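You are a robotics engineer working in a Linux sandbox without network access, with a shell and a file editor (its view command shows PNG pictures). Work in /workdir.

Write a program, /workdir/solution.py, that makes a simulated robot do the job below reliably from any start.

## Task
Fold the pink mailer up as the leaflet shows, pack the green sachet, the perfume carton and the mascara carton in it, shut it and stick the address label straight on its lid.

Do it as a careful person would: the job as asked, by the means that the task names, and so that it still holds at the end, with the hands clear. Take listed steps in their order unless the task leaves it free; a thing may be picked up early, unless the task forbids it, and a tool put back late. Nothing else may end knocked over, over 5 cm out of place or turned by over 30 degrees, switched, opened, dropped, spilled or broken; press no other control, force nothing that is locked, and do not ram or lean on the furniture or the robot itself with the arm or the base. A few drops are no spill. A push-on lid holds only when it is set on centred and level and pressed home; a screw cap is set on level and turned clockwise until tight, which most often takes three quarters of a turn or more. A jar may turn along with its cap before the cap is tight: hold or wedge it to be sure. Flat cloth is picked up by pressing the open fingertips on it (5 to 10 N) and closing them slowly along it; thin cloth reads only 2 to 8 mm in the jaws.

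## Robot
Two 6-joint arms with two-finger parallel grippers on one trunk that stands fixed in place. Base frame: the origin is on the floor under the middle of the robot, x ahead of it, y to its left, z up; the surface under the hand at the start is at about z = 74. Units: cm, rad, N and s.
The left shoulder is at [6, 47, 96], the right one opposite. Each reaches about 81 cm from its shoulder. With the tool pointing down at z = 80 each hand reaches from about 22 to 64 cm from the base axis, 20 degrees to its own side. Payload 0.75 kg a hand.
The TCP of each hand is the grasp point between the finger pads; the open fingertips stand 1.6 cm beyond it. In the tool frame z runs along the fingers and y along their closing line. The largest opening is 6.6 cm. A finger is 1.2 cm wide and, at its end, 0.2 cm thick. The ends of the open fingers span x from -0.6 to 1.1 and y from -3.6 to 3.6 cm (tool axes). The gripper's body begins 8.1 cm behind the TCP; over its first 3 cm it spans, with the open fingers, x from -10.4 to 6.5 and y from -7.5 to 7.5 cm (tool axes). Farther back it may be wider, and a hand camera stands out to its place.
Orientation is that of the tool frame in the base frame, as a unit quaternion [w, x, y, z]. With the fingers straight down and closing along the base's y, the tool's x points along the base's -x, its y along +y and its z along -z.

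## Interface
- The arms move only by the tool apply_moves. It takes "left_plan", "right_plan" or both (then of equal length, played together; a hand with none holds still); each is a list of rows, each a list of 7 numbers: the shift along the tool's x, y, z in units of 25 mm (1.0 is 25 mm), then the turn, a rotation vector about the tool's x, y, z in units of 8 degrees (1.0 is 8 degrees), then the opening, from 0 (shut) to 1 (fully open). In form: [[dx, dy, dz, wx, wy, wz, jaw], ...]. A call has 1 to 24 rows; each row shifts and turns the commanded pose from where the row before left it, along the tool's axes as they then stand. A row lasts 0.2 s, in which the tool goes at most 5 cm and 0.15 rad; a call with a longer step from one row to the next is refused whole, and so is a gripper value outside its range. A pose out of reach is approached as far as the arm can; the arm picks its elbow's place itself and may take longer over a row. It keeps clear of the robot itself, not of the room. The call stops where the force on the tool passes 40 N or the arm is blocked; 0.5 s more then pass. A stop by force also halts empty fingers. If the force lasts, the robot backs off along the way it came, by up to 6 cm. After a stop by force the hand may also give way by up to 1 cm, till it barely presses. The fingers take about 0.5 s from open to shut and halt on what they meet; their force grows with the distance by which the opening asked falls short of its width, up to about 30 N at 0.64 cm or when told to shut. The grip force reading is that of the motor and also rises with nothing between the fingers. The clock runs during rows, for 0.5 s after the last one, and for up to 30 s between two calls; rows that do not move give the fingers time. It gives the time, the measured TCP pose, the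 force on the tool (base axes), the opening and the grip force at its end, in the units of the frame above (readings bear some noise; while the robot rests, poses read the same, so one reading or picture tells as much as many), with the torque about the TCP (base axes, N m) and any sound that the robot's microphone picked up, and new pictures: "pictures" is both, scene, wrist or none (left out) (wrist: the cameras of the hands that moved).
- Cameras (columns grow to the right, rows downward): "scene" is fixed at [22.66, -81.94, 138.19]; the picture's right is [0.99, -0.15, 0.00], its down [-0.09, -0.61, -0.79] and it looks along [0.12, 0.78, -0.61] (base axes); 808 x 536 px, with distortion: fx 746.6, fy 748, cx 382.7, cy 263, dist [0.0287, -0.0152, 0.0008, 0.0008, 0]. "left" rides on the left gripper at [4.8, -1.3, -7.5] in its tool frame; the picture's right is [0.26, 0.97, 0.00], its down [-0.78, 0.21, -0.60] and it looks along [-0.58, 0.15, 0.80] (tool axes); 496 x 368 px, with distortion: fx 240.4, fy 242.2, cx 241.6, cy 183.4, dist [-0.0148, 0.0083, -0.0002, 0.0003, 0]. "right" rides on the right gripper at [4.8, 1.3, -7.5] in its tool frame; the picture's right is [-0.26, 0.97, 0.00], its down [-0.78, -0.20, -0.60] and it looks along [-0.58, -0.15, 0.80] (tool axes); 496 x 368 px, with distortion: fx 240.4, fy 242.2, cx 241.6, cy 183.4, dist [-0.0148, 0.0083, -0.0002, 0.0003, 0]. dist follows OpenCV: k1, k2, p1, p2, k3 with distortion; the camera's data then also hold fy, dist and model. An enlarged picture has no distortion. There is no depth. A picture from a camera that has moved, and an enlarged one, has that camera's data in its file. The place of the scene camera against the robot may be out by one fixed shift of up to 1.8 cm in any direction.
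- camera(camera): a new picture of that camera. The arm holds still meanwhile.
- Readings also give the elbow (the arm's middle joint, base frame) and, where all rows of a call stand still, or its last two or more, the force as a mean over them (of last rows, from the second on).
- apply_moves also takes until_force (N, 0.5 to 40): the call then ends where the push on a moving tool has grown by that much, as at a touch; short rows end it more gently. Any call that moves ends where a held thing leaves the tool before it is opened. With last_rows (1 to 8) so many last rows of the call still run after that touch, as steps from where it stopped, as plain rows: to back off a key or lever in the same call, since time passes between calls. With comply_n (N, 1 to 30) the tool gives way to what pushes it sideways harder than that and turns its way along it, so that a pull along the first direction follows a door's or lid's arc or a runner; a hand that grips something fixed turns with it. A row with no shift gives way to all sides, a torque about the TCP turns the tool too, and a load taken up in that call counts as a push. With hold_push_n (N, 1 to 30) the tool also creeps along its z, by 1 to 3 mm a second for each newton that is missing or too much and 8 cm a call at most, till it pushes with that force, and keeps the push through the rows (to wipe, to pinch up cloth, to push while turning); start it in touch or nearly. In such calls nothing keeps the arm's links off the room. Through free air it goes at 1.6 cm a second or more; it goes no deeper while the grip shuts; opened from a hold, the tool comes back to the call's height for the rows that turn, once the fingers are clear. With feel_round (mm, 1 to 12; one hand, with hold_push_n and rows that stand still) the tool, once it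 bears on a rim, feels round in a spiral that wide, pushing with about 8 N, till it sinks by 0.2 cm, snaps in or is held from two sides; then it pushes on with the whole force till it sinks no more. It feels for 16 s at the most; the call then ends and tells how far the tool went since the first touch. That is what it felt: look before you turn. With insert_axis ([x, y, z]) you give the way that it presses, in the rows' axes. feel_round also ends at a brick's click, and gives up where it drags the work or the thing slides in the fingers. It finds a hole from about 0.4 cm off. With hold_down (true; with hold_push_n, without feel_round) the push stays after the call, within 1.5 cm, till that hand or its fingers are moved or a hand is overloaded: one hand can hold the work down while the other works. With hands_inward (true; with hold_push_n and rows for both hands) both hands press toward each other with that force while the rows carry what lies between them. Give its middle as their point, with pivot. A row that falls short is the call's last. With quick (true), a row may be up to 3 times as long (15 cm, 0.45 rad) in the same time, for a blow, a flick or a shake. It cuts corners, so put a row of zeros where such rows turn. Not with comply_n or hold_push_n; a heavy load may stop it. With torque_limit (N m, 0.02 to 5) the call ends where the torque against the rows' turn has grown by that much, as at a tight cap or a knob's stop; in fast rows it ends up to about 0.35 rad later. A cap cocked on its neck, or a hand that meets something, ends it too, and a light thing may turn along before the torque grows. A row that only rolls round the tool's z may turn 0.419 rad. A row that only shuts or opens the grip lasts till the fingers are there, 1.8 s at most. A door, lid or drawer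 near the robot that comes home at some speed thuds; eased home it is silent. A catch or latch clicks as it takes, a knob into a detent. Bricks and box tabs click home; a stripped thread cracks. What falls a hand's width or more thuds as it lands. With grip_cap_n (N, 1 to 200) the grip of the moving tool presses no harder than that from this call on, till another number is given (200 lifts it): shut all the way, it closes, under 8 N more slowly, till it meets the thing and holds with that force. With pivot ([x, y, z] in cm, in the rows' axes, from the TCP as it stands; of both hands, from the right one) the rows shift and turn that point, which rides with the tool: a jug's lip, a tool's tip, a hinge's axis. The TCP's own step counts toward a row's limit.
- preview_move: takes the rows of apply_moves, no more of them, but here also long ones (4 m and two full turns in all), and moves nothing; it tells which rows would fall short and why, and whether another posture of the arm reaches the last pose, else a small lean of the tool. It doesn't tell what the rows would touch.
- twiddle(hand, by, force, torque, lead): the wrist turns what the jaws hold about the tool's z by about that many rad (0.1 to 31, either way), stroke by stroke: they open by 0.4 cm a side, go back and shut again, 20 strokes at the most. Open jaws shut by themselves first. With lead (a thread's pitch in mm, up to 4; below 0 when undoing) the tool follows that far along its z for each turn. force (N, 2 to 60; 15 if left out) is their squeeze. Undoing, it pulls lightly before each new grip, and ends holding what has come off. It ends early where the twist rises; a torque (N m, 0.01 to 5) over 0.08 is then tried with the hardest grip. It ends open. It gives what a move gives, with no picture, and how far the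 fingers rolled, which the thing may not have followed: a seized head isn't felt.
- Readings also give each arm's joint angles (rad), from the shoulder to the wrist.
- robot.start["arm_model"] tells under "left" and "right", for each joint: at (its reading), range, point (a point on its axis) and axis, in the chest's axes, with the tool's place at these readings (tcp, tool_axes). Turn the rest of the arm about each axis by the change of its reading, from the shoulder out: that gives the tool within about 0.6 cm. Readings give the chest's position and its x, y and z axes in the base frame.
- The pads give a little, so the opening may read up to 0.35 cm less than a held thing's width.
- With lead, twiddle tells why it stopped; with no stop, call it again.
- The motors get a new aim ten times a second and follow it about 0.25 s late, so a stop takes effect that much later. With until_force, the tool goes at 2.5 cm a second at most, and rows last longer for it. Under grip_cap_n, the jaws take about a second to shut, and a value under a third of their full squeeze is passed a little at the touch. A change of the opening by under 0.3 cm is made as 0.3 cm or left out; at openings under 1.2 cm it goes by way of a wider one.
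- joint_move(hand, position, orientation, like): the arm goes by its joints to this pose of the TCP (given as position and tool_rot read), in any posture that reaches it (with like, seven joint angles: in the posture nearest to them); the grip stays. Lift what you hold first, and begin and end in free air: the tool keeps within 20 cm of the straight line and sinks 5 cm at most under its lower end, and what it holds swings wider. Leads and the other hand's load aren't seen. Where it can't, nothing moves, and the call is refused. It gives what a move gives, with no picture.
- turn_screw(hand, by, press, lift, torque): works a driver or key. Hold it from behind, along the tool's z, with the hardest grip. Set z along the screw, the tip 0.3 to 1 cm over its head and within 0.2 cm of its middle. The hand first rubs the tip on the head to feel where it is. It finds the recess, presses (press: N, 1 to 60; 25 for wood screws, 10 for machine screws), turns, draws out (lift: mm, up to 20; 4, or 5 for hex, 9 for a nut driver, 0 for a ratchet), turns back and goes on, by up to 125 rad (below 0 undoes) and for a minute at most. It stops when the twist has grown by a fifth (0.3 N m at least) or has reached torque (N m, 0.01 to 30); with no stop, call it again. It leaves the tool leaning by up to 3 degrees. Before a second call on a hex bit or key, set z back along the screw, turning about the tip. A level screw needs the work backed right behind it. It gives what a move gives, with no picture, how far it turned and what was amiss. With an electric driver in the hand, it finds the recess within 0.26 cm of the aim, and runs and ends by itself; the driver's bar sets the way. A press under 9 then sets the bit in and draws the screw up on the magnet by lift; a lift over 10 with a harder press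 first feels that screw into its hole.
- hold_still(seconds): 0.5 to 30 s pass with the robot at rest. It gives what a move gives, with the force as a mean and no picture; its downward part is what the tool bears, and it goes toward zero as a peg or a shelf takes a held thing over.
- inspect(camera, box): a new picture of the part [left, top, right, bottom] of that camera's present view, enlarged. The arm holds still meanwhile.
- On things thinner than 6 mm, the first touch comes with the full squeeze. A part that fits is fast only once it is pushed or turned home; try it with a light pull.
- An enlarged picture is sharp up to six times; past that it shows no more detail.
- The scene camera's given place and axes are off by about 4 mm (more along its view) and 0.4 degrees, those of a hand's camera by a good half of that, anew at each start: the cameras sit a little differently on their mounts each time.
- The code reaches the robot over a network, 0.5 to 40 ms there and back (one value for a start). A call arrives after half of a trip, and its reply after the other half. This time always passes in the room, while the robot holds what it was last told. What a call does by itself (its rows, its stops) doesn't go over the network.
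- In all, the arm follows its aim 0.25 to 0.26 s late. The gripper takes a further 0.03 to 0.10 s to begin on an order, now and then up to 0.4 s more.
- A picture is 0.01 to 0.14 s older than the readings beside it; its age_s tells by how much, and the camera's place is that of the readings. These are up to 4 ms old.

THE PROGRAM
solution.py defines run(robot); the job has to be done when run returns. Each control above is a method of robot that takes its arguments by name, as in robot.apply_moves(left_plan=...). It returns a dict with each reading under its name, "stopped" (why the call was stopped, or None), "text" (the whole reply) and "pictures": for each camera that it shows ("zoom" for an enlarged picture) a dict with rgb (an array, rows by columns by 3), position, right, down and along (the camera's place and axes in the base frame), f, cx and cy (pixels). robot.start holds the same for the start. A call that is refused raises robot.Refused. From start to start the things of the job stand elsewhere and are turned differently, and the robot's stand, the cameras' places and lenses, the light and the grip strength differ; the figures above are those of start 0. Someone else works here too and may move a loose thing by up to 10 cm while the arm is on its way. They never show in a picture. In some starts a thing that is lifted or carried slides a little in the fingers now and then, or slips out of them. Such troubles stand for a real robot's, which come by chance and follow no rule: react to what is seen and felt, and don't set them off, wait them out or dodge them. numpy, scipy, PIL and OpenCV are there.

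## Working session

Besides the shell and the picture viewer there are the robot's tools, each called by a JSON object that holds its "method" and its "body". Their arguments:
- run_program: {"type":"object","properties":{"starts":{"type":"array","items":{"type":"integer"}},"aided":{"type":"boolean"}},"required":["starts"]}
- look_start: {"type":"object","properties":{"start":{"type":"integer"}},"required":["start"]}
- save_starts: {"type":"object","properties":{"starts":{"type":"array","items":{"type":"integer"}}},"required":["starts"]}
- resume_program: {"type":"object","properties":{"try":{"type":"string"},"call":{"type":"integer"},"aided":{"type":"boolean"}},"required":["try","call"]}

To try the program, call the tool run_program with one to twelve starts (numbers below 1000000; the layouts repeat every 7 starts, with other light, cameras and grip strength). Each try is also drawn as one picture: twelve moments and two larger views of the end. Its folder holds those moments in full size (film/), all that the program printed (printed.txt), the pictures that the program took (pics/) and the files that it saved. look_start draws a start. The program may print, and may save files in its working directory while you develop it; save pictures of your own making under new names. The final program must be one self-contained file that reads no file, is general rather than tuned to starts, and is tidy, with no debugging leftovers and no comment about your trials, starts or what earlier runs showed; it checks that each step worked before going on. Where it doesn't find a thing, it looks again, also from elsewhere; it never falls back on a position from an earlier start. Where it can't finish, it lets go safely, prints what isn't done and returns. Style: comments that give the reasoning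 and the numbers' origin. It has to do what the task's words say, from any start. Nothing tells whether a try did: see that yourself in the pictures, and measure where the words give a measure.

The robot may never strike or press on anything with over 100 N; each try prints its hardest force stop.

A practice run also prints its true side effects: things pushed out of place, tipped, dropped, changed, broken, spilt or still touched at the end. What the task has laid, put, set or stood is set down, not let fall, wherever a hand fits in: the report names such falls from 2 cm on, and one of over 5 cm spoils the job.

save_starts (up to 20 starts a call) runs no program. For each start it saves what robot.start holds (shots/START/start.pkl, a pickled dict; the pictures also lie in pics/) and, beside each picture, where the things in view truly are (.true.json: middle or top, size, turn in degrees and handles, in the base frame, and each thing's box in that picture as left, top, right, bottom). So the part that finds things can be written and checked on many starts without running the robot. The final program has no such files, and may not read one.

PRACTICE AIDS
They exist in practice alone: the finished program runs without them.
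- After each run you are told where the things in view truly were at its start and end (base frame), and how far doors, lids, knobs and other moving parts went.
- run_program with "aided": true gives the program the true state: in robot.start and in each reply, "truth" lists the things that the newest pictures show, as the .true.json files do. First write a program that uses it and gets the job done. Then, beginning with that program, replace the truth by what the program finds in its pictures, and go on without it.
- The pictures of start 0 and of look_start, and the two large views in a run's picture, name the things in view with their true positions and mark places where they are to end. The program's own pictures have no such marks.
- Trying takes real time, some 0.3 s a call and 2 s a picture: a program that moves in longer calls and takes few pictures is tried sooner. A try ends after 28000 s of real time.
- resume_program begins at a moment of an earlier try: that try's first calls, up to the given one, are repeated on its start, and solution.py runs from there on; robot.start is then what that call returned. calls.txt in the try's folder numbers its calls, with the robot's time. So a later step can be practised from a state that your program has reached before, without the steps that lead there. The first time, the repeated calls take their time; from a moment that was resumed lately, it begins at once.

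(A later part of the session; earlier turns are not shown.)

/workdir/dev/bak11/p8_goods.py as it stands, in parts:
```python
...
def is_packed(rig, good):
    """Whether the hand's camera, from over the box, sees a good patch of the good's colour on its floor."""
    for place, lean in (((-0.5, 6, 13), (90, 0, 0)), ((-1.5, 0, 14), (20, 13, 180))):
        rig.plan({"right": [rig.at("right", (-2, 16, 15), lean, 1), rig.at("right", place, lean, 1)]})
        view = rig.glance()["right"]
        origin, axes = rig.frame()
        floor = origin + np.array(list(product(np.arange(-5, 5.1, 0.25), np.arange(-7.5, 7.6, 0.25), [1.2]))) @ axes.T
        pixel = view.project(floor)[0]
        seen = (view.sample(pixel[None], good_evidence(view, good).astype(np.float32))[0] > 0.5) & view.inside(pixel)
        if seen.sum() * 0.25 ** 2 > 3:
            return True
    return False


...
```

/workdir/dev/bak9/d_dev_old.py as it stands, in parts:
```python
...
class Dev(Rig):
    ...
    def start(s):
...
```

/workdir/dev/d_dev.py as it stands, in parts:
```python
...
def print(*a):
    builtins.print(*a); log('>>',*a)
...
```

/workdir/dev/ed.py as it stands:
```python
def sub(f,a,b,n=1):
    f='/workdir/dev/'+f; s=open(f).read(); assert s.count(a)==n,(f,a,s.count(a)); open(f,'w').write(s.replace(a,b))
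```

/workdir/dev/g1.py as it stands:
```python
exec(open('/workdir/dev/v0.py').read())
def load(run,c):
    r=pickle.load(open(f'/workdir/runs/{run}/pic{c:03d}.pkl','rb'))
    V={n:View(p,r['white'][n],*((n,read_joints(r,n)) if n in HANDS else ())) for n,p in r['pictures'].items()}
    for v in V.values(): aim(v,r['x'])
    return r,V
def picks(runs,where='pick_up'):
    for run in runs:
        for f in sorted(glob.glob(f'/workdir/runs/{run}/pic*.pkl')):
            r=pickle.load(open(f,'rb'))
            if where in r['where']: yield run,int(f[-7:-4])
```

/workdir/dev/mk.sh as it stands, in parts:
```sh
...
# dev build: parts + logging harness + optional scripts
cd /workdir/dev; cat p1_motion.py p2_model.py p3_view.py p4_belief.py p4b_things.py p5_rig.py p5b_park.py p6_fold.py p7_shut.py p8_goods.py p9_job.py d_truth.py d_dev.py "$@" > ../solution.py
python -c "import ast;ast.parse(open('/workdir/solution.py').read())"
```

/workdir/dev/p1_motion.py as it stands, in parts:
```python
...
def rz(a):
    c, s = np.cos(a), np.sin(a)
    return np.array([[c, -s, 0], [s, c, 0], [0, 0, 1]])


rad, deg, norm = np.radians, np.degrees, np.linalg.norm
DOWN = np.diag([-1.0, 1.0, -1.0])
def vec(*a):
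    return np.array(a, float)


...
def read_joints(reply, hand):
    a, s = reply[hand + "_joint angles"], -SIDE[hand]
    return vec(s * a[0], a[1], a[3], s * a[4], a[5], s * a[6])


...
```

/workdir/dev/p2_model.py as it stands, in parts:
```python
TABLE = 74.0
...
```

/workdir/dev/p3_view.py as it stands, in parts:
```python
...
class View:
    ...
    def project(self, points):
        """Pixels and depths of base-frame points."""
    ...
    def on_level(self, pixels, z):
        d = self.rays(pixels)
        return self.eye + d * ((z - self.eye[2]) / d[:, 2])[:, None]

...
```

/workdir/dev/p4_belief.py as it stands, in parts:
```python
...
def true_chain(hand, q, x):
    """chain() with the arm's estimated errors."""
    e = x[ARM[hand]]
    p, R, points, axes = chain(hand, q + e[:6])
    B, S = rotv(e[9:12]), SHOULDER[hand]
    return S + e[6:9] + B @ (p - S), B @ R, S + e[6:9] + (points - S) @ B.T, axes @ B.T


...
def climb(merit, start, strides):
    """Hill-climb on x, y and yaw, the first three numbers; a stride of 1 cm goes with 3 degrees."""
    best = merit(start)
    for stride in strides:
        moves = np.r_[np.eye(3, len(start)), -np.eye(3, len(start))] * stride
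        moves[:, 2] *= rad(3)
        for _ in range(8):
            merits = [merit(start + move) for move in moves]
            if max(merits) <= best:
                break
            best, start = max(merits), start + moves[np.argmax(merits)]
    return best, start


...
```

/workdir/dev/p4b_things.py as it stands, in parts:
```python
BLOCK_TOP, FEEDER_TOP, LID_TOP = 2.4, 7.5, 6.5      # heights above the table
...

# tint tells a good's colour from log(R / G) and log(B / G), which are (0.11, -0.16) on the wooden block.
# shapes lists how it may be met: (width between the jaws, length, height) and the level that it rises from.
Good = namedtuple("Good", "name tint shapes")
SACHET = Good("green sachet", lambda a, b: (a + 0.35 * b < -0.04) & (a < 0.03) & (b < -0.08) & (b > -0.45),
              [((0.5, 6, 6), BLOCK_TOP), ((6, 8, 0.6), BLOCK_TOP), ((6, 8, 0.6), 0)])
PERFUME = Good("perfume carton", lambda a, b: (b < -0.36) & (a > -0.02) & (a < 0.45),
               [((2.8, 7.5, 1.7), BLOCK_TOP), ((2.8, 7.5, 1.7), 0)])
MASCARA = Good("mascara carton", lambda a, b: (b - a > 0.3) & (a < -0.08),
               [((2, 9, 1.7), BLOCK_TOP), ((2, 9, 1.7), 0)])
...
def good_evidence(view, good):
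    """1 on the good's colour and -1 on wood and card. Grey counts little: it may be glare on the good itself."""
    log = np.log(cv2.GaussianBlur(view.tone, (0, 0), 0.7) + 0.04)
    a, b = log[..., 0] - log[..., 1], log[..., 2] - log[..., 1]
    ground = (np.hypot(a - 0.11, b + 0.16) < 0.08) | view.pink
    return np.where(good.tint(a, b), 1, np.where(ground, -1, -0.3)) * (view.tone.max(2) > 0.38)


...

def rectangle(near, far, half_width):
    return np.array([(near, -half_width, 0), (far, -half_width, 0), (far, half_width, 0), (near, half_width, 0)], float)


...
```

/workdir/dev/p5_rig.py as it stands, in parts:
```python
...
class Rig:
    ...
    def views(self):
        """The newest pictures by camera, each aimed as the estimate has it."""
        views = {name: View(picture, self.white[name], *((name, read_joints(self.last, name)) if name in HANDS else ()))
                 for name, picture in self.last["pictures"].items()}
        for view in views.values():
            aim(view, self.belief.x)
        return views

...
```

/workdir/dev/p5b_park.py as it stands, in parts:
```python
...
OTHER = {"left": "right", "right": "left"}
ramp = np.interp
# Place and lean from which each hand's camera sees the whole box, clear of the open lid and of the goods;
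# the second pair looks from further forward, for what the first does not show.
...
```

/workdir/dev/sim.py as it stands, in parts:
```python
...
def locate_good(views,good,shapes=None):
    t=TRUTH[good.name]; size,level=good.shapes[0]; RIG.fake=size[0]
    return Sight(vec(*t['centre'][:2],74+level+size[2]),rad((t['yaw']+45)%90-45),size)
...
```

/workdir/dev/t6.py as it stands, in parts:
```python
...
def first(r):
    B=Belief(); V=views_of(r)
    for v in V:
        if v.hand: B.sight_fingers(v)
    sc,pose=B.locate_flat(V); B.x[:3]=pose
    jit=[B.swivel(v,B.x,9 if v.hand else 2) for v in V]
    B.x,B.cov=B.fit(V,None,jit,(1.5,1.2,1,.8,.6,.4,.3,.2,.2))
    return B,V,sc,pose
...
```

```bash
cd /workdir/dev; cat > g2.py <<'EOF'
exec(open('/workdir/dev/g1.py').read())
import sys
runs=[d.split('/')[-1] for d in sorted(glob.glob('/workdir/runs/'+sys.argv[1]))]
G={g.name:g for g in (SACHET,PERFUME,MASCARA)}
for run in runs:
    out=[]
    for _,c in picks([run]):
        r,V=load(run,c)
        T={t['name']:t for t in r.get('truth',[])}
        line=f'{run[-3:]} {c} z{true_chain("right",read_joints(r,"right"),r["x"])[0][2]-74:.0f}'
        for n,g in G.items():
            t=T.get(n)
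            if t is None: line+=f' | {n[:3]} -'; continue
            if t['centre'][1]>-20: line+=f' | {n[:3]} in'; continue
            s=locate_good([V['right'],V['scene']],g)
            if s is None: line+=f' | {n[:3]} None'; continue
            e=s.top[:2]-t['centre'][:2]
            line+=f" | {n[:3]} {e[0]:.1f} {e[1]:.1f} y{(deg(s.yaw)-t['yaw']+45)%90-45:.0f} {'' if s.size==g.shapes[0][0] and abs(s.top[2]-TABLE-BLOCK_TOP-s.size[2])<.1 else 'SHAPE'}"
        print(line)
EOF
time python g2.py '065_start11[3456]'
```

```text
113 158 z24 | gre 0.2 -0.1 y-6  | per 0.3 0.0 y-1  | mas 0.5 -0.0 y1 
113 159 z18 | gre 0.2 -0.1 y-2  | per 0.7 -4.6 y5  | mas 0.5 -0.2 y-1 
113 160 z11 | gre 0.2 0.1 y-3  | per 0.5 -4.9 y-2  | mas 0.4 -0.1 y3 
113 161 z8 | gre 0.2 -0.0 y-5  | per 0.6 -0.1 y2  | mas None
113 169 z23 | gre in | per 0.4 -0.0 y0  | mas 0.4 0.0 y0 
113 170 z14 | gre in | per 0.4 -0.0 y-0  | mas 0.5 0.1 y-0 
113 171 z7 | gre in | per 0.4 0.0 y-0  | mas 0.6 -0.1 y-2 
113 172 z4 | gre in | per 0.4 -0.0 y-0  | mas -1.4 0.5 y0 SHAPE
113 180 z24 | gre in | per in | mas 0.5 0.1 y1 
113 181 z14 | gre in | per in | mas 0.3 -0.0 y-0 
113 182 z7 | gre in | per in | mas 0.3 0.0 y-0 
113 183 z4 | gre in | per in | mas 0.2 0.0 y-0 
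114 152 z23 | gre 0.2 0.3 y-4  | per 0.4 0.3 y0  | mas 0.6 0.2 y0 
114 153 z18 | gre 0.3 0.5 y-2  | per 0.2 -3.1 y0 SHAPE | mas None
114 154 z11 | gre -6.1 1.9 y3  | per 0.8 -3.9 y-2  | mas 0.7 0.2 y3 
114 155 z11 | gre 0.2 0.5 y-6  | per 0.4 0.2 y0  | mas -0.7 1.4 y0 SHAPE
114 156 z11 | gre 0.3 0.4 y-3  | per 0.7 -3.9 y-2  | mas 0.4 0.2 y1 
114 157 z8 | gre 0.3 0.4 y-4  | per 0.7 0.2 y2  | mas None
114 165 z23 | gre in | per 0.4 0.3 y1  | mas 0.7 0.3 y1 
114 166 z14 | gre in | per 0.5 0.3 y1  | mas 0.6 0.5 y-1 
114 167 z7 | gre in | per 0.4 0.4 y1  | mas 0.8 0.6 y-4 
114 168 z4 | gre in | per 0.3 0.4 y1  | mas 0.6 0.5 y1 
114 176 z24 | gre in | per in | mas 0.7 0.3 y0 
114 177 z14 | gre in | per in | mas 0.4 0.4 y0 
114 178 z7 | gre in | per in | mas 0.4 0.4 y1 
114 179 z4 | gre in | per in | mas 0.4 0.4 y1 
115 152 z23 | gre None | per -0.3 0.1 y-0  | mas -0.3 0.9 y0 SHAPE
115 153 z25 | gre None | per -0.2 0.1 y-0  | mas -2.3 1.7 y-23 SHAPE
115 154 z25 | gre None | per -0.4 0.0 y0  | mas 0.1 1.0 y1 SHAPE
115 155 z28 | gre -0.3 0.2 y-2  | per -0.2 0.2 y0  | mas -0.2 0.2 y-2 
115 156 z18 | gre -7.0 0.7 y-10  | per None | mas -0.1 -0.2 y0 
115 157 z11 | gre -0.4 0.1 y-8  | per -0.3 0.2 y-0  | mas -0.1 7.2 y-10 SHAPE
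115 158 z11 | gre -0.5 0.1 y-0  | per None | mas -0.4 0.0 y-0 
115 159 z8 | gre -6.8 -1.6 y-2  | per None | mas None
115 160 z11 | gre -0.4 0.1 y-5  | per -0.3 0.1 y0  | mas -0.3 0.2 y1 
115 161 z11 | gre -0.5 0.1 y-1  | per None | mas -0.3 0.0 y1 
115 162 z8 | gre -6.7 -1.4 y-1  | per None | mas None
115 163 z11 | gre -0.5 -0.0 y-6  | per -0.3 0.1 y-0  | mas -1.3 0.7 y3 SHAPE
115 164 z11 | gre -0.5 0.1 y-0  | per None | mas -0.3 0.3 y5 
115 165 z8 | gre -6.8 -1.6 y-2  | per None | mas None
115 171 z23 | gre None | per -0.3 0.1 y0  | mas -0.4 1.0 y1 SHAPE
115 172 z25 | gre None | per -0.2 0.0 y-0  | mas -2.2 1.6 y-23 SHAPE
115 173 z25 | gre None | per -0.4 0.1 y-1  | mas 0.1 1.2 y-1 SHAPE
115 174 z27 | gre -0.3 0.1 y-2  | per -0.2 0.2 y0  | mas -0.3 0.2 y0 
115 175 z18 | gre -7.1 0.8 y-11  | per None | mas -0.1 -0.1 y1 
115 176 z11 | gre -0.5 0.2 y-4  | per -0.3 0.2 y0  | mas -0.0 7.6 y-10 SHAPE
115 177 z11 | gre -6.7 1.0 y2  | per None | mas -0.2 0.0 y2 
115 178 z11 | gre -0.3 0.0 y-8  | per -0.3 0.1 y-0  | mas -0.3 -1.4 y-1 
115 179 z11 | gre -0.5 0.2 y-1  | per None | mas -0.3 -0.1 y-1 
115 180 z8 | gre -6.7 -1.2 y-3  | per None | mas None
115 181 z11 | gre -0.5 -0.0 y-7  | per -0.3 0.1 y0  | mas -1.4 -1.7 y-2 SHAPE
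115 182 z11 | gre -6.7 1.7 y1  | per None | mas -0.4 0.0 y0 
115 183 z11 | gre -0.5 0.1 y-2  | per -0.3 0.1 y-0  | mas -0.3 -1.2 y-1 
115 184 z11 | gre -6.8 0.5 y3  | per None | mas -0.3 -0.0 y1 
115 190 z24 | gre None | per -0.3 0.1 y-0  | mas -0.3 0.9 y1 SHAPE
115 191 z25 | gre None | per -0.2 0.0 y-1  | mas -1.0 1.2 y1 SHAPE
115 192 z25 | gre None | per -0.3 0.1 y-1  | mas 0.2 1.1 y-0 SHAPE
115 193 z28 | gre -0.3 0.1 y-1  | per -0.3 0.2 y0  | mas -0.3 0.2 y-1 
115 194 z18 | gre -7.1 0.9 y-11  | per None | mas -0.1 -0.2 y2 
115 195 z11 | gre -0.5 0.1 y-7  | per -0.3 0.1 y0  | mas 0.1 8.0 y-10 SHAPE
115 196 z11 | gre -0.5 0.1 y-0  | per None | mas -0.3 -0.0 y-0 
115 197 z9 | gre -6.8 -1.4 y-0  | per None | mas None
115 198 z11 | gre -0.5 -0.0 y-6  | per -0.3 0.1 y0  | mas -0.3 0.2 y1 
115 199 z11 | gre -6.9 0.6 y-1  | per None | mas -0.3 0.2 y4 
115 200 z11 | gre -0.5 0.1 y-1  | per -0.3 0.1 y-0  | mas -0.3 -2.0 y-1 
115 201 z11 | gre -0.5 0.1 y-1  | per None | mas -0.3 -0.1 y1 
115 202 z8 | gre -6.7 -1.3 y-2  | per None | mas None
115 203 z11 | gre -0.5 -0.1 y-6  | per -0.3 0.1 y-0  | mas None
115 209 z24 | gre None | per -0.3 0.0 y0  | mas -0.3 0.9 y1 SHAPE
115 210 z25 | gre None | per -0.3 0.0 y1  | mas -1.6 1.4 y-11 SHAPE
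115 211 z26 | gre None | per -0.4 0.1 y-1  | mas 0.3 1.3 y-0 SHAPE
115 212 z28 | gre -0.3 0.1 y-1  | per -0.3 0.1 y0  | mas -0.2 0.2 y-1 
115 213 z18 | gre -7.1 0.7 y-12  | per None | mas -0.3 -0.2 y-3 
115 214 z11 | gre -0.4 0.1 y-7  | per -0.3 0.1 y-0  | mas 0.0 7.7 y-10 SHAPE
115 215 z11 | gre -0.5 0.0 y-1  | per None | mas -0.5 0.3 y3 
115 216 z8 | gre -6.6 -1.0 y-2  | per None | mas None
115 217 z11 | gre -0.5 -0.0 y-7  | per -0.3 0.1 y0  | mas -0.5 -2.9 y-3 
115 218 z11 | gre -0.5 0.1 y-0  | per None | mas -0.4 -0.1 y-4 
115 219 z9 | gre -6.8 -1.6 y-3  | per None | mas None
115 220 z11 | gre -0.4 -0.0 y-5  | per -0.3 0.1 y0  | mas -0.3 0.2 y3 
115 221 z11 | gre -0.5 0.1 y-1  | per None | mas -0.4 0.3 y4 
115 222 z8 | gre -6.8 -1.3 y-1  | per None | mas None
116 153 z24 | gre -0.6 0.3 y-1  | per -0.4 0.3 y-1  | mas -0.3 0.4 y-0 
116 154 z18 | gre -0.5 0.3 y-1  | per -1.0 0.2 y-0 SHAPE | mas -0.5 0.0 y-8 
116 155 z11 | gre -0.6 0.2 y-2  | per 0.0 -0.4 y-2  | mas -1.8 3.3 y6 
116 156 z8 | gre -0.5 0.2 y-4  | per -0.0 0.1 y0  | mas None
116 164 z24 | gre in | per -0.4 0.4 y1  | mas -0.3 0.3 y-2 
116 165 z14 | gre in | per -0.3 0.3 y-1  | mas -0.6 -1.7 y-0 SHAPE
116 166 z7 | gre in | per -0.4 0.3 y-0  | mas -1.2 -1.3 y0 SHAPE
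116 167 z4 | gre in | per -0.4 0.4 y-1  | mas -1.8 -0.9 y-4 SHAPE
116 175 z23 | gre in | per in | mas -0.3 0.4 y-2 
116 176 z14 | gre in | per in | mas -0.4 0.2 y-1 
116 177 z7 | gre in | per in | mas -0.1 -0.6 y-1 
116 178 z7 | gre in | per in | mas -0.4 0.2 y-0 
116 179 z7 | gre in | per in | mas -0.1 -0.6 y-1 
116 180 z7 | gre in | per in | mas -0.4 0.3 y-1 
116 181 z7 | gre in | per in | mas -0.1 -0.6 y-1 
116 182 z7 | gre in | per in | mas -0.4 0.2 y-0 
116 183 z7 | gre in | per in | mas -0.3 -0.0 y-1 
116 184 z4 | gre in | per in | mas -0.1 -0.6 y-1 
real	1m0.142s
user	0m59.745s
sys	0m0.375s
```

```bash
cd /workdir/dev; cat > g3.py <<'EOF'
exec(open('/workdir/dev/g1.py').read())
import sys
ims=[]
for a in sys.argv[1:]:
    run,c=a.split(':'); r,V=load(run,int(c)); v=V['right']
    e=np.dstack([good_evidence(v,g) for g in (MASCARA,SACHET,PERFUME)])
    m=np.where(e>0,255,np.where(e<-.5,0,np.where(e<0,50,90))).astype(np.uint8)
    ims.append(np.vstack([v.rgb[:,:,::-1],m]))
cv2.imwrite('m.png',np.hstack(ims))
EOF
python g3.py 065_start115:156 065_start115:159 065_start116:177 065_start115:152
```

```text
(no output)
```

View /workdir/dev/m.png

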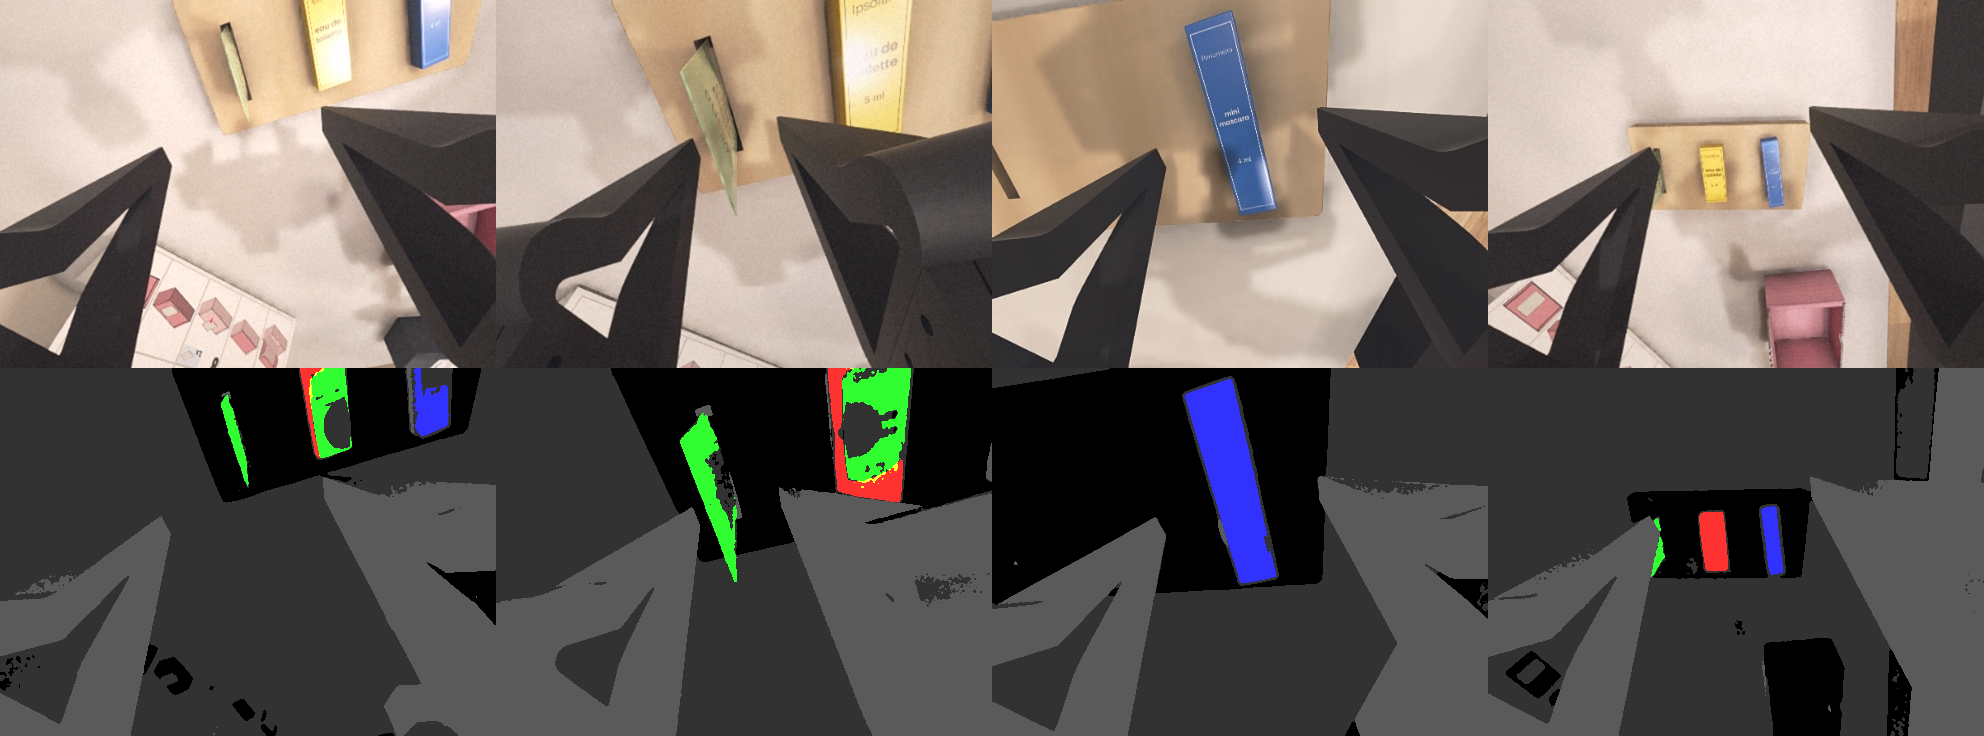

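```bash
cd /workdir/dev; cat > _e.py <<'EOF'
from ed import sub
sub('p4_belief.py','''    """Hill-climb on x, y and yaw, the first three numbers; a stride of 1 cm goes with 3 degrees."""''',
'''    """Hill-climb on x, y and yaw, the first three numbers; a stride of 1 cm goes with 3 degrees.

    The shifts run along the thing's own axes, as do the ridges in the merit of a long outline."""''')
sub('p4_belief.py','''        moves[:, 2] *= rad(3)
''','''        moves[:, :3] = moves[:, :3] @ rz(start[2]).T * (1, 1, rad(3))
''')
sub('p4b_things.py','''lambda a, b: (a + 0.35 * b < -0.04) & (a < 0.03) & (b < -0.08) & (b > -0.45),''',
'''lambda a, b, g: (a < 0.055 - 0.15 * np.maximum(g - 0.8, 0)) & (-0.32 < b) & (b < -0.07) & (g < 1.04),''')
sub('p4b_things.py','''lambda a, b: (b < -0.36) & (a > -0.02) & (a < 0.45),''','''lambda a, b, g: (b < np.where(g > 1.1, -0.25, -0.36)) & (-0.08 < a) & (a < 0.45),''')
sub('p4b_things.py','''lambda a, b: (b - a > 0.3) & (a < -0.08),''','''lambda a, b, g: (b - a > 0.3) & (a < -0.08),''')
sub('p4b_things.py','''    log = np.log(cv2.GaussianBlur(view.tone, (0, 0), 0.7) + 0.04)
''','''    tone = cv2.GaussianBlur(view.tone, (0, 0), 0.7)
    log = np.log(tone + 0.04)
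''')
sub('p4b_things.py','good.tint(a, b)','good.tint(a, b, tone[..., 1])')
EOF
python _e.py; python g3.py 065_start115:156 065_start115:159 065_start114:154 065_start115:154; python - <<'EOF'
import pickle
r=pickle.load(open('/workdir/runs/065_start116/pic154.pkl','rb'))
for t in r['truth']:
    if 'mailer' not in t['name']: print(t)
print(r['white'])
EOF
```

```text
{'name': 'green sachet', 'centre': [48.5, -32.4, 78.4], 'size': [6.0, 0.6, 8.0], 'yaw': -75.0, 'tilt': 0, 'foot_top_z': [74.4, 82.4]}
{'name': 'perfume carton', 'centre': [41.2, -34.3, 77.2], 'size': [7.5, 2.8, 1.7], 'yaw': -73.0, 'tilt': 0, 'foot_top_z': [76.4, 78.1]}
{'name': 'mascara carton', 'centre': [33.9, -36.2, 77.2], 'size': [9.0, 2.0, 1.7], 'yaw': -67.0, 'tilt': 0, 'foot_top_z': [76.4, 78.1]}
{'name': 'address label', 'centre': [34.3, 39.5, 81.5], 'size': [6.0, 8.5, 0.0], 'yaw': -99.0, 'tilt': 0, 'foot_top_z': [81.4, 81.6]}
{'name': 'sample block', 'centre': [40.7, -34.5, 75.2], 'size': [12.0, 23.0, 2.4], 'yaw': -75.0, 'tilt': 0, 'foot_top_z': [74.0, 76.4]}
{'name': 'label feeder', 'centre': [38.3, 38.9, 77.7], 'size': [12.0, 11.8, 7.5], 'yaw': -99.0, 'tilt': 0, 'foot_top_z': [74.0, 81.5]}
{'scene': array([192.4 , 184.08, 173.36], dtype=float32), 'right': array([209.88, 195.84, 183.16], dtype=float32), 'left': array([188.56, 175.96, 157.  ], dtype=float32)}
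```

View /workdir/dev/m.png

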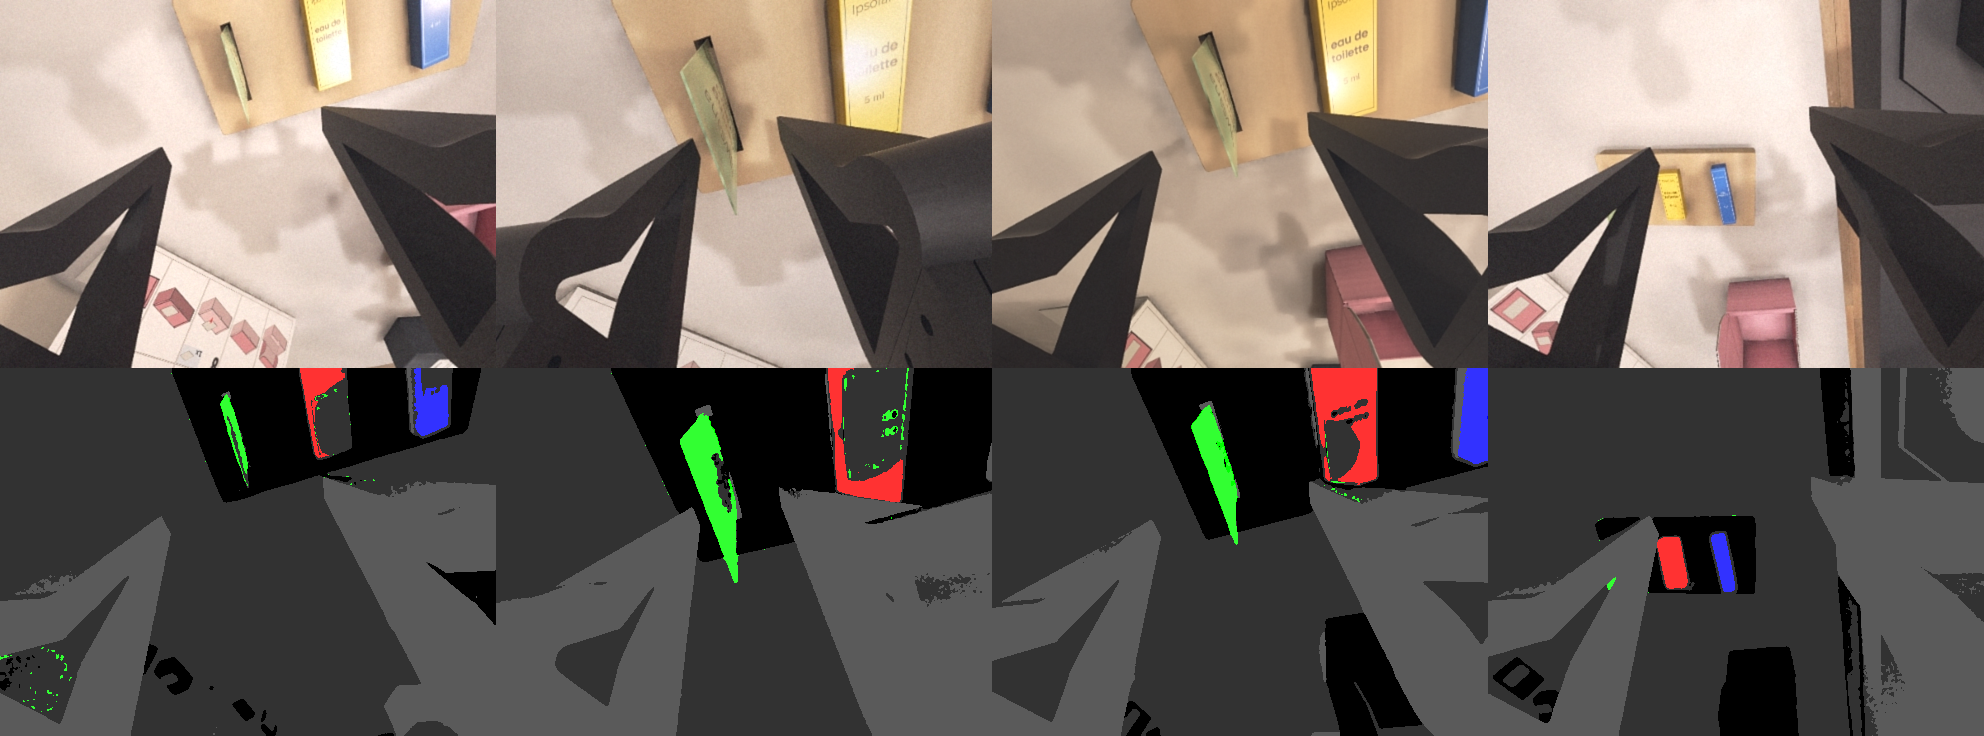

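```bash
cd /workdir; ls shots; ls runs | tail -30; ls shots/0 shots/0/pics
```

```text
0
1
10
11
12
13
2
3
4
5
6
7
8
9
054_start1
055_start1
056_start1
057_start1
058_start1
059_start1
060_start1
061_start1
062_start1
063_start0
063_start1
063_start2
063_start3
063_start4
063_start5
063_start6
064_start100
064_start101
064_start102
064_start103
064_start104
064_start105
064_start106
065_start110
065_start111
065_start112
065_start113
065_start114
065_start115
065_start116
shots/0:
pics
start.pkl

shots/0/pics:
000_left.json
000_left.png
000_left.true.json
000_right.json
000_right.png
000_right.true.json
000_scene.json
000_scene.png
000_scene.true.json
```

```bash
cd /workdir/dev; cat > g4.py <<'EOF'
exec(open('/workdir/dev/g1.py').read())
import sys
ims=[]
runs=[d.split('/')[-1] for d in sorted(glob.glob('/workdir/runs/06[345]*'))]
for run in runs:
    fs=sorted(glob.glob(f'/workdir/runs/{run}/pic*.pkl'))
    if not fs: continue
    r,V=load(run,int(fs[4][-7:-4])); v=V['right']
    print(run,r['where'],r['white']['right'])
    e=np.dstack([good_evidence(v,g) for g in (MASCARA,SACHET,PERFUME)])
    m=np.where(e>0,255,np.where(e<-.5,0,np.where(e<0,50,90))).astype(np.uint8)
    ims.append(cv2.resize(np.vstack([v.rgb[:,:,::-1],m]),None,fx=.55,fy=.55,interpolation=cv2.INTER_AREA))
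while len(ims)%7: ims.append(ims[0]*0)
cv2.imwrite('m.png',np.vstack([np.hstack(ims[i:i+7]) for i in range(0,len(ims),7)]))
EOF
python g4.py
```

```text
063_start0 park<withdraw [188.1  171.36 154.56]
063_start1 park<withdraw [192.2  193.76 183.32]
063_start2 park<withdraw [185.64 183.12 171.88]
063_start3 park<withdraw [253.92 242.64 224.4 ]
063_start4 park<withdraw [185.72 176.2  160.68]
063_start5 park<withdraw [226.48 216.44 204.08]
063_start6 park<withdraw [193.96 186.44 175.4 ]
064_start100 park<withdraw [204.92 195.88 185.96]
064_start101 park<withdraw [209.28 193.24 176.78]
064_start102 park<withdraw [182.12 175.08 166.16]
064_start103 park<withdraw [185.8  169.72 149.48]
064_start104 park<withdraw [174.4  163.64 148.84]
064_start105 park<withdraw [243.96 222.48 209.44]
064_start106 park<withdraw [202.8  192.06 183.24]
065_start110 park<withdraw [204.28 207.36 203.08]
065_start111 park<withdraw [216.68 213.04 198.78]
065_start112 park<withdraw [217.88 202.56 182.78]
065_start113 park<withdraw [188.12 178.08 160.36]
065_start114 park<withdraw [203.36 184.18 164.04]
065_start115 park<withdraw [227.16 212.08 204.28]
065_start116 park<withdraw [209.88 195.84 183.16]
```

View /workdir/dev/m.png

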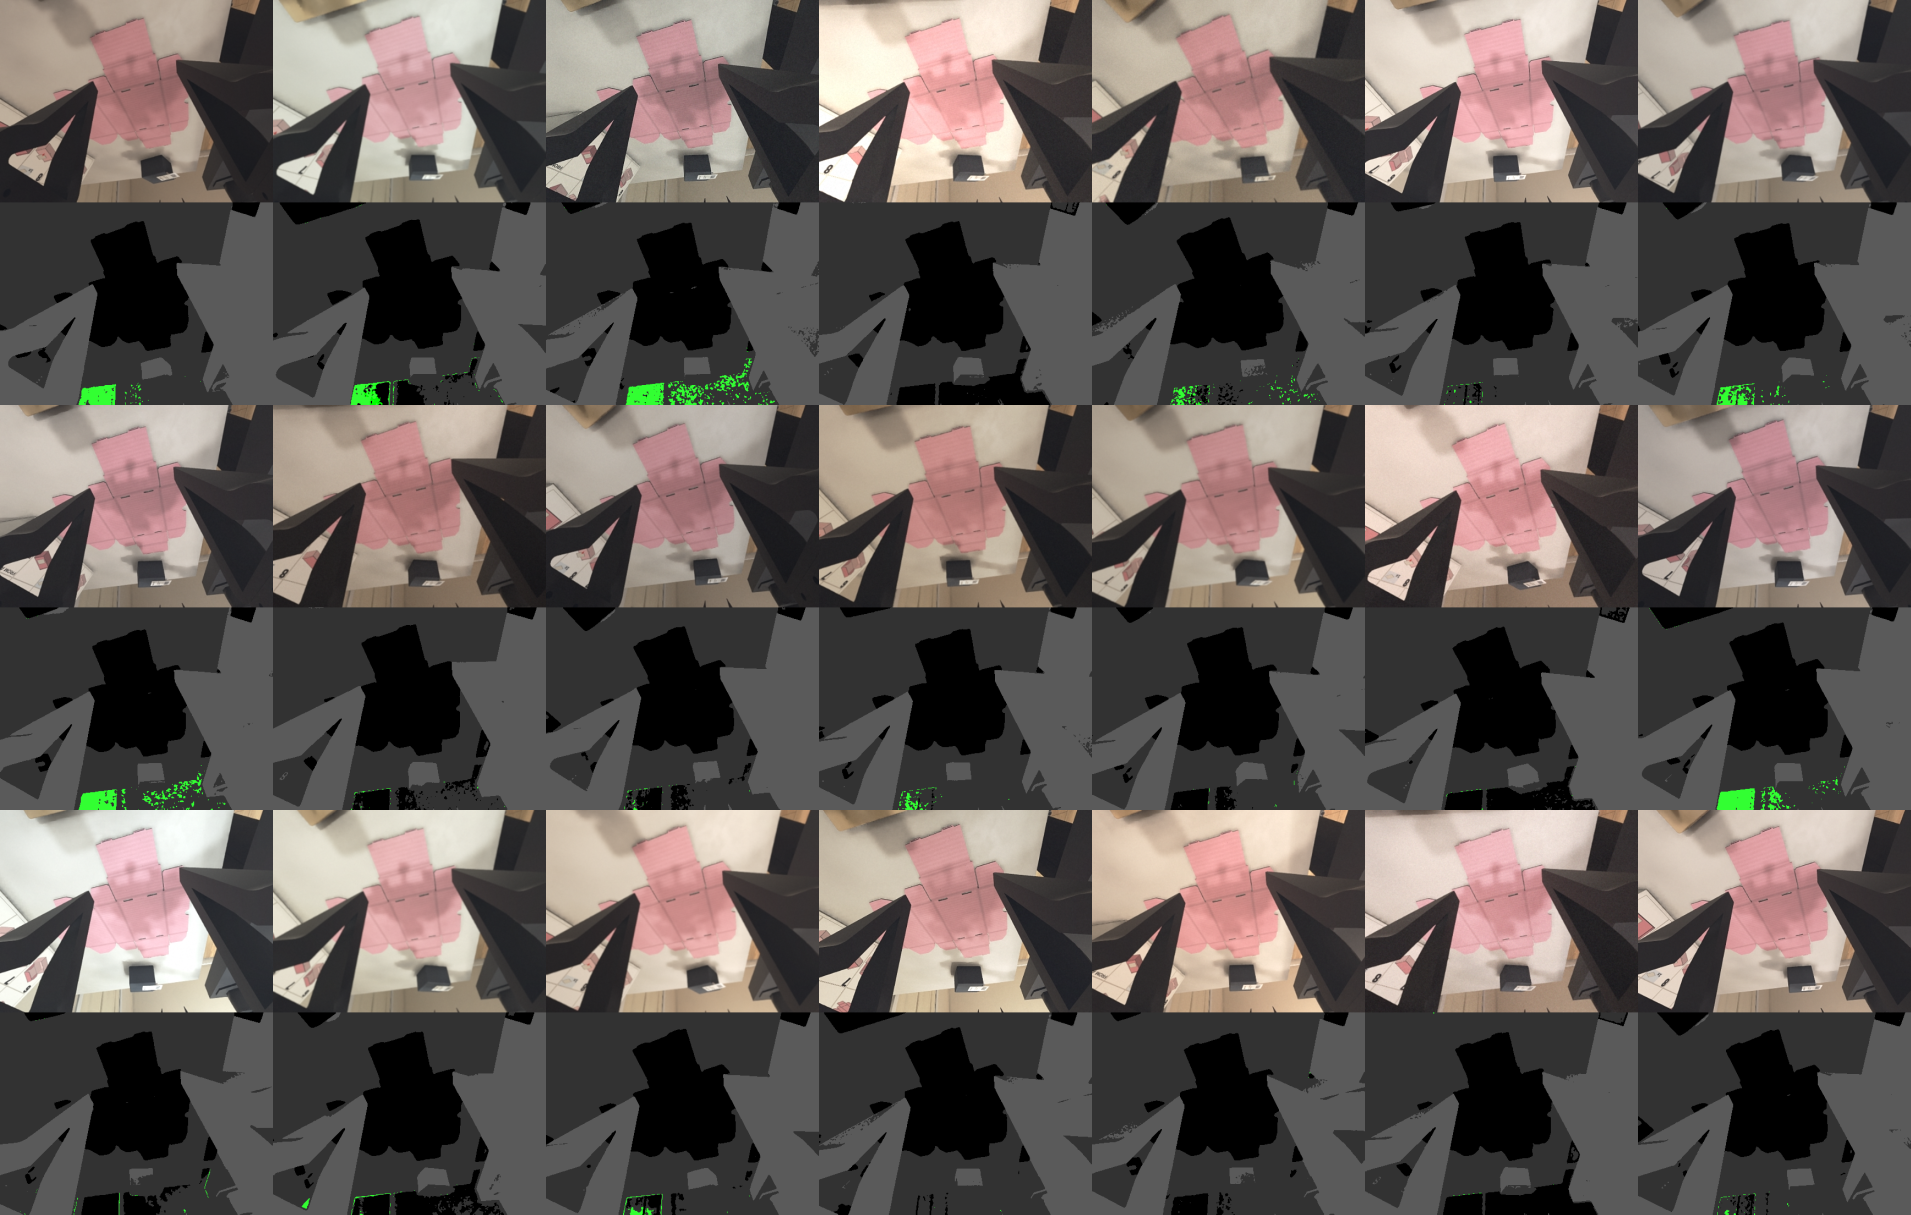

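```bash
cd /workdir/dev; python - <<'EOF'
s=open('p4b_things.py').read()
a=s.index('# tint tells'); b=s.index('def rectangle')
new='''# tint tells a good's colour from a = log(R / G), b = log(B / G) and the brightness g, all relative to the table.
# The limits lie between the colours of the goods and the wooden block's a, b = 0.11, -0.16; glare pales the
# yellow carton toward the sachet's green, but also makes it brighter than the sachet ever is.
# shapes lists how a good may be met: (width between the jaws, length, height) and the level that it rises from.
Good = namedtuple("Good", "name tint shapes")
SACHET = Good("green sachet", lambda a, b, g: (a < ramp(g, (0.8, 1.04), (0.055, 0.02))) & (-0.32 < b) & (b < -0.07) & (g < 1.04),
              [((0.5, 6, 6), BLOCK_TOP), ((6, 8, 0.6), BLOCK_TOP), ((6, 8, 0.6), 0)])
PERFUME = Good("perfume carton", lambda a, b, g: (b < np.where(g > 1.1, -0.25, -0.36)) & (-0.08 < a) & (a < 0.45),
               [((2.8, 7.5, 1.7), BLOCK_TOP), ((2.8, 7.5, 1.7), 0)])
MASCARA = Good("mascara carton", lambda a, b, g: (b - a > 0.3) & (a < -0.08),
               [((2, 9, 1.7), BLOCK_TOP), ((2, 9, 1.7), 0)])
Sight = namedtuple("Sight", "top yaw size")        # middle of the upper face, direction of the width, shape


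def patches(mask):
    """The outlines of a mask's patches of over 40 pixels, the largest first."""
    outlines = cv2.findContours(mask.astype(np.uint8), cv2.RETR_EXTERNAL, cv2.CHAIN_APPROX_SIMPLE)[0]
    return sorted((o for o in outlines if cv2.contourArea(o) > 40), key=cv2.contourArea, reverse=True)


def good_evidence(view, good):
    """1 on the good's colour and -1 on wood and card. Grey counts a little against the good, unless it lies
    within a coloured patch's hull: there it is glare or print. The robot may hide anything, and counts 0."""
    tone = cv2.GaussianBlur(view.tone, (0, 0), 0.7)
    log = np.log(tone + 0.04)
    a, b = log[..., 0] - log[..., 1], log[..., 2] - log[..., 1]
    lit = view.tone.max(2) > 0.38
    own = good.tint(a, b, np.where(view.rgb[..., 0] > 248, 1.2, tone[..., 1])) & lit
    hulls = np.zeros(own.shape, np.uint8)
    for outline in patches(own):
        cv2.fillConvexPoly(hulls, cv2.convexHull(outline), 1)
    ground = (np.hypot(a - 0.11, b + 0.16) < 0.08) | view.pink
    return (np.select([own, ground, hulls > 0], [1, -1, 0.6], -0.3) * lit).astype(np.float32)


def within_outline(view, image, corners):
    """The sum of an image over the silhouette of a convex body, and the number of pixels in that."""
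    pixel, depth = view.project(corners)
    low, high = (np.clip(end, 0, image.shape[::-1]).astype(int) for end in (pixel.min(0), pixel.max(0) + 2))
    if depth.min() < 1 or (high <= low).any():
        return 0.0, 0
    mask = np.zeros((high - low)[::-1], np.uint8)
    cv2.fillConvexPoly(mask, cv2.convexHull(np.round((pixel - low) * 16).astype(np.int32)), 1, shift=4)
    return (image[low[1]:high[1], low[0]:high[0]] * mask).sum(), mask.sum()


def locate_good(views, good):
    """Where a good lies, or None. The first view proposes places, and all views judge the silhouettes."""
    maps = [good_evidence(view, good) for view in views]
    best, sight = 0, None
    for outline, (size, level) in product(patches(maps[0] > 0)[:5], good.shapes):
        box = np.array(list(product((-0.5, 0.5), (-0.5, 0.5), (0, 1)))) * size

        def sums(pose, grown=1.0):
            corners = box * (grown, grown, 1) @ rz(pose[2]).T + (*pose[:2], TABLE + level)
            return np.array([within_outline(view, image, corners) for view, image in zip(views, maps)])

        def merit(pose):
            return sums(pose)[:, 0].sum()

        x, y, _ = views[0].on_level(cv2.minAreaRect(outline)[0], TABLE + level + 0.7 * size[2])[0]
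        if not (19 < x < 66 and -60 < y < 25):      # the part of the table that the right hand reaches
            continue
        turns = [climb(merit, vec(x, y, yaw), (0.8,)) for yaw in rad(np.arange(-80, 90, 20))]
        score, pose = climb(merit, max(turns, key=lambda turn: turn[0])[1], (2, 1, 0.5, 0.25, 0.1))
        agreement, area = sums(pose)[0]
        around, ring = sums(pose, 1.6)[0] - (agreement, area)
        if (around < -0.45 * ring) == (level > 0):      # wood all round tells the level better than the size does
            score *= 1.3
        if score > best and agreement > 0.2 * area > 0:
            yaw = (pose[2] + np.pi / 2) % np.pi - np.pi / 2
            best, sight = score, Sight(vec(*pose[:2], TABLE + level + size[2]), yaw, size)
    return sight


'''
open('p4b_things.py','w').write(s[:a]+new+s[b:])
from ed import sub
sub('p5b_park.py','ramp = np.interp\n','')
sub('p1_motion.py','rad, deg, norm = np.radians, np.degrees, np.linalg.norm','rad, deg, norm, ramp = np.radians, np.degrees, np.linalg.norm, np.interp')
sub('p8_goods.py','good_evidence(view, good).astype(np.float32))','good_evidence(view, good))')
EOF
time python g2.py '065_start11[03456]' | awk '!($1==115 && $2>175)'
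```

```text
110 170 z24 | gre -0.3 -0.1 y-1  | per -0.2 0.0 y-1  | mas -0.8 3.8 y2 SHAPE
110 171 z18 | gre -0.3 0.2 y1  | per -0.2 -1.2 y-1  | mas -0.0 -0.1 y-1 
110 172 z11 | gre -0.3 0.2 y-0  | per -0.2 -1.2 y2  | mas -2.1 1.5 y-1 SHAPE
110 173 z8 | gre -0.2 0.2 y-3  | per 0.0 0.1 y2  | mas None
110 181 z24 | gre in | per -0.1 0.1 y1  | mas None
110 182 z14 | gre in | per -0.2 0.0 y1  | mas -0.1 -3.2 y-3 
110 183 z7 | gre in | per -0.2 0.1 y0  | mas -1.5 -3.9 y-7 SHAPE
110 184 z4 | gre in | per -0.2 0.1 y0  | mas -1.8 -2.7 y-0 SHAPE
110 192 z23 | gre in | per in | mas -0.9 5.2 y1 SHAPE
110 193 z11 | gre in | per in | mas -0.3 0.0 y-1 
110 194 z7 | gre in | per in | mas -0.2 0.0 y0 
110 195 z4 | gre in | per in | mas -0.2 0.1 y-0 
113 158 z24 | gre 0.1 -0.3 y-2  | per 0.4 0.1 y-0  | mas 0.4 0.1 y2 
113 159 z18 | gre 0.2 -0.2 y-1  | per 0.4 -0.9 y-1  | mas 0.3 -0.1 y-4 
113 160 z11 | gre 0.1 0.0 y-1  | per 0.4 0.4 y0  | mas 0.3 -0.1 y1 
113 161 z8 | gre 0.1 -0.0 y-1  | per 0.5 -0.2 y1  | mas None
113 169 z23 | gre in | per 0.4 -0.0 y-0  | mas 0.4 0.2 y-1 
113 170 z14 | gre in | per 0.4 -0.0 y0  | mas 0.5 0.0 y-1 
113 171 z7 | gre in | per 0.4 -0.0 y-0  | mas -0.8 -0.3 y-4 SHAPE
113 172 z4 | gre in | per 0.3 0.0 y0  | mas -1.1 -2.2 y-0 SHAPE
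113 180 z24 | gre in | per in | mas 0.4 -0.1 y-1 
113 181 z14 | gre in | per in | mas 0.3 0.1 y-0 
113 182 z7 | gre in | per in | mas 0.3 -0.0 y-0 
113 183 z4 | gre in | per in | mas 0.3 0.1 y0 
114 152 z23 | gre 0.1 0.2 y-1  | per 0.4 0.4 y1  | mas 0.4 0.4 y1 
114 153 z18 | gre 0.3 0.4 y1  | per 0.5 -0.7 y-2  | mas 0.8 0.2 y5 
114 154 z11 | gre 0.2 0.3 y-0  | per 0.6 0.1 y0  | mas 0.6 0.1 y2 
114 155 z11 | gre 0.1 0.4 y-2  | per 0.4 0.3 y-0  | mas 0.6 0.2 y1 
114 156 z11 | gre 0.2 0.4 y0  | per 0.5 0.1 y2  | mas 0.5 0.1 y-1 
114 157 z8 | gre 0.1 0.4 y0  | per 0.7 0.2 y1  | mas None
114 165 z23 | gre in | per 0.4 0.3 y2  | mas 0.4 0.4 y2 
114 166 z14 | gre in | per 0.4 0.3 y1  | mas 0.6 0.4 y-0 
114 167 z7 | gre in | per 0.4 0.4 y1  | mas -0.8 0.3 y1 SHAPE
114 168 z4 | gre in | per 0.3 0.4 y1  | mas -1.3 0.7 y3 SHAPE
114 176 z24 | gre in | per in | mas 0.6 0.3 y1 
114 177 z14 | gre in | per in | mas 0.5 0.4 y1 
114 178 z7 | gre in | per in | mas 0.4 0.4 y1 
114 179 z4 | gre in | per in | mas 0.4 0.5 y1 
115 152 z23 | gre 0.8 2.5 y-23  | per -0.3 0.1 y-1  | mas -0.2 0.2 y1 
115 153 z25 | gre -0.2 0.2 y-4  | per -0.2 0.1 y-0  | mas -1.6 1.4 y-11 SHAPE
115 154 z25 | gre None | per -0.3 0.1 y-0  | mas -0.3 0.1 y-2 
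115 155 z28 | gre -0.4 0.2 y-2  | per -0.3 0.2 y-1  | mas -0.2 0.2 y-0 
115 156 z18 | gre -0.4 0.1 y-2  | per -0.2 0.0 y-1  | mas -0.1 -0.1 y3 
115 157 z11 | gre -0.5 0.1 y-4  | per -0.3 0.2 y-0  | mas -0.2 -0.0 y-0 
115 158 z11 | gre -0.4 0.2 y0  | per -0.2 0.0 y-1  | mas -0.3 -0.0 y0 
115 159 z8 | gre -0.5 0.1 y-0  | per -0.1 0.5 y0  | mas None
115 160 z11 | gre -0.6 -0.0 y-5  | per -0.3 0.1 y-0  | mas -0.2 0.2 y0 
115 161 z11 | gre -0.5 0.1 y-1  | per -0.2 -0.0 y-1  | mas -0.3 -0.0 y-0 
115 162 z8 | gre -0.5 0.1 y-1  | per -0.2 0.4 y-1  | mas None
115 163 z11 | gre -0.5 -0.0 y-5  | per -0.3 0.1 y0  | mas -0.3 0.2 y2 
115 164 z11 | gre -0.5 0.1 y0  | per -0.3 -0.1 y-1  | mas -0.3 0.1 y2 
115 165 z8 | gre -0.5 0.1 y-2  | per -0.1 0.4 y-0  | mas None
115 171 z23 | gre None | per -0.3 0.0 y-0  | mas -0.2 0.2 y1 
115 172 z25 | gre -0.4 -0.0 y-4  | per -0.3 -0.0 y-1  | mas -1.6 1.4 y-12 SHAPE
115 173 z25 | gre None | per -0.4 0.1 y-1  | mas -0.3 -0.0 y-1 
115 174 z27 | gre -0.4 0.2 y-2  | per -0.3 0.2 y-0  | mas -0.3 0.1 y-0 
115 175 z18 | gre -0.3 -0.0 y-4  | per -0.2 -0.1 y-0  | mas -0.2 -0.1 y-2 
116 153 z24 | gre -0.8 0.2 y1  | per -0.4 0.3 y0  | mas -0.3 0.4 y0 
116 154 z18 | gre -0.5 0.3 y-2  | per -0.3 0.2 y-0  | mas -0.2 0.1 y-3 
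116 155 z11 | gre -0.6 0.2 y-2  | per -0.3 0.5 y-1  | mas -0.6 0.2 y-3 
116 156 z8 | gre -0.6 0.2 y-2  | per -0.2 0.2 y-1  | mas None
116 164 z24 | gre in | per -0.3 0.3 y-0  | mas -0.3 0.4 y-1 
116 165 z14 | gre in | per -0.4 0.4 y0  | mas -1.0 -0.3 y-0 SHAPE
116 166 z7 | gre in | per -0.3 0.4 y-1  | mas -0.6 -2.5 y3 SHAPE
116 167 z4 | gre in | per -0.4 0.4 y-0  | mas -1.8 -0.6 y-3 SHAPE
116 175 z23 | gre in | per in | mas -0.3 0.4 y-1 
116 176 z14 | gre in | per in | mas -0.5 0.3 y0 
116 177 z7 | gre in | per in | mas -0.4 0.2 y-0 
116 178 z7 | gre in | per in | mas -0.5 0.2 y0 
116 179 z7 | gre in | per in | mas -0.5 0.3 y-0 
116 180 z7 | gre in | per in | mas -0.4 0.2 y-0 
116 181 z7 | gre in | per in | mas -0.4 0.3 y-0 
116 182 z7 | gre in | per in | mas -0.4 0.2 y-1 
116 183 z7 | gre in | per in | mas -0.5 0.2 y-0 
116 184 z4 | gre in | per in | mas -0.4 0.2 y-0 
real	0m57.334s
user	0m56.855s
sys	0m0.500s
```

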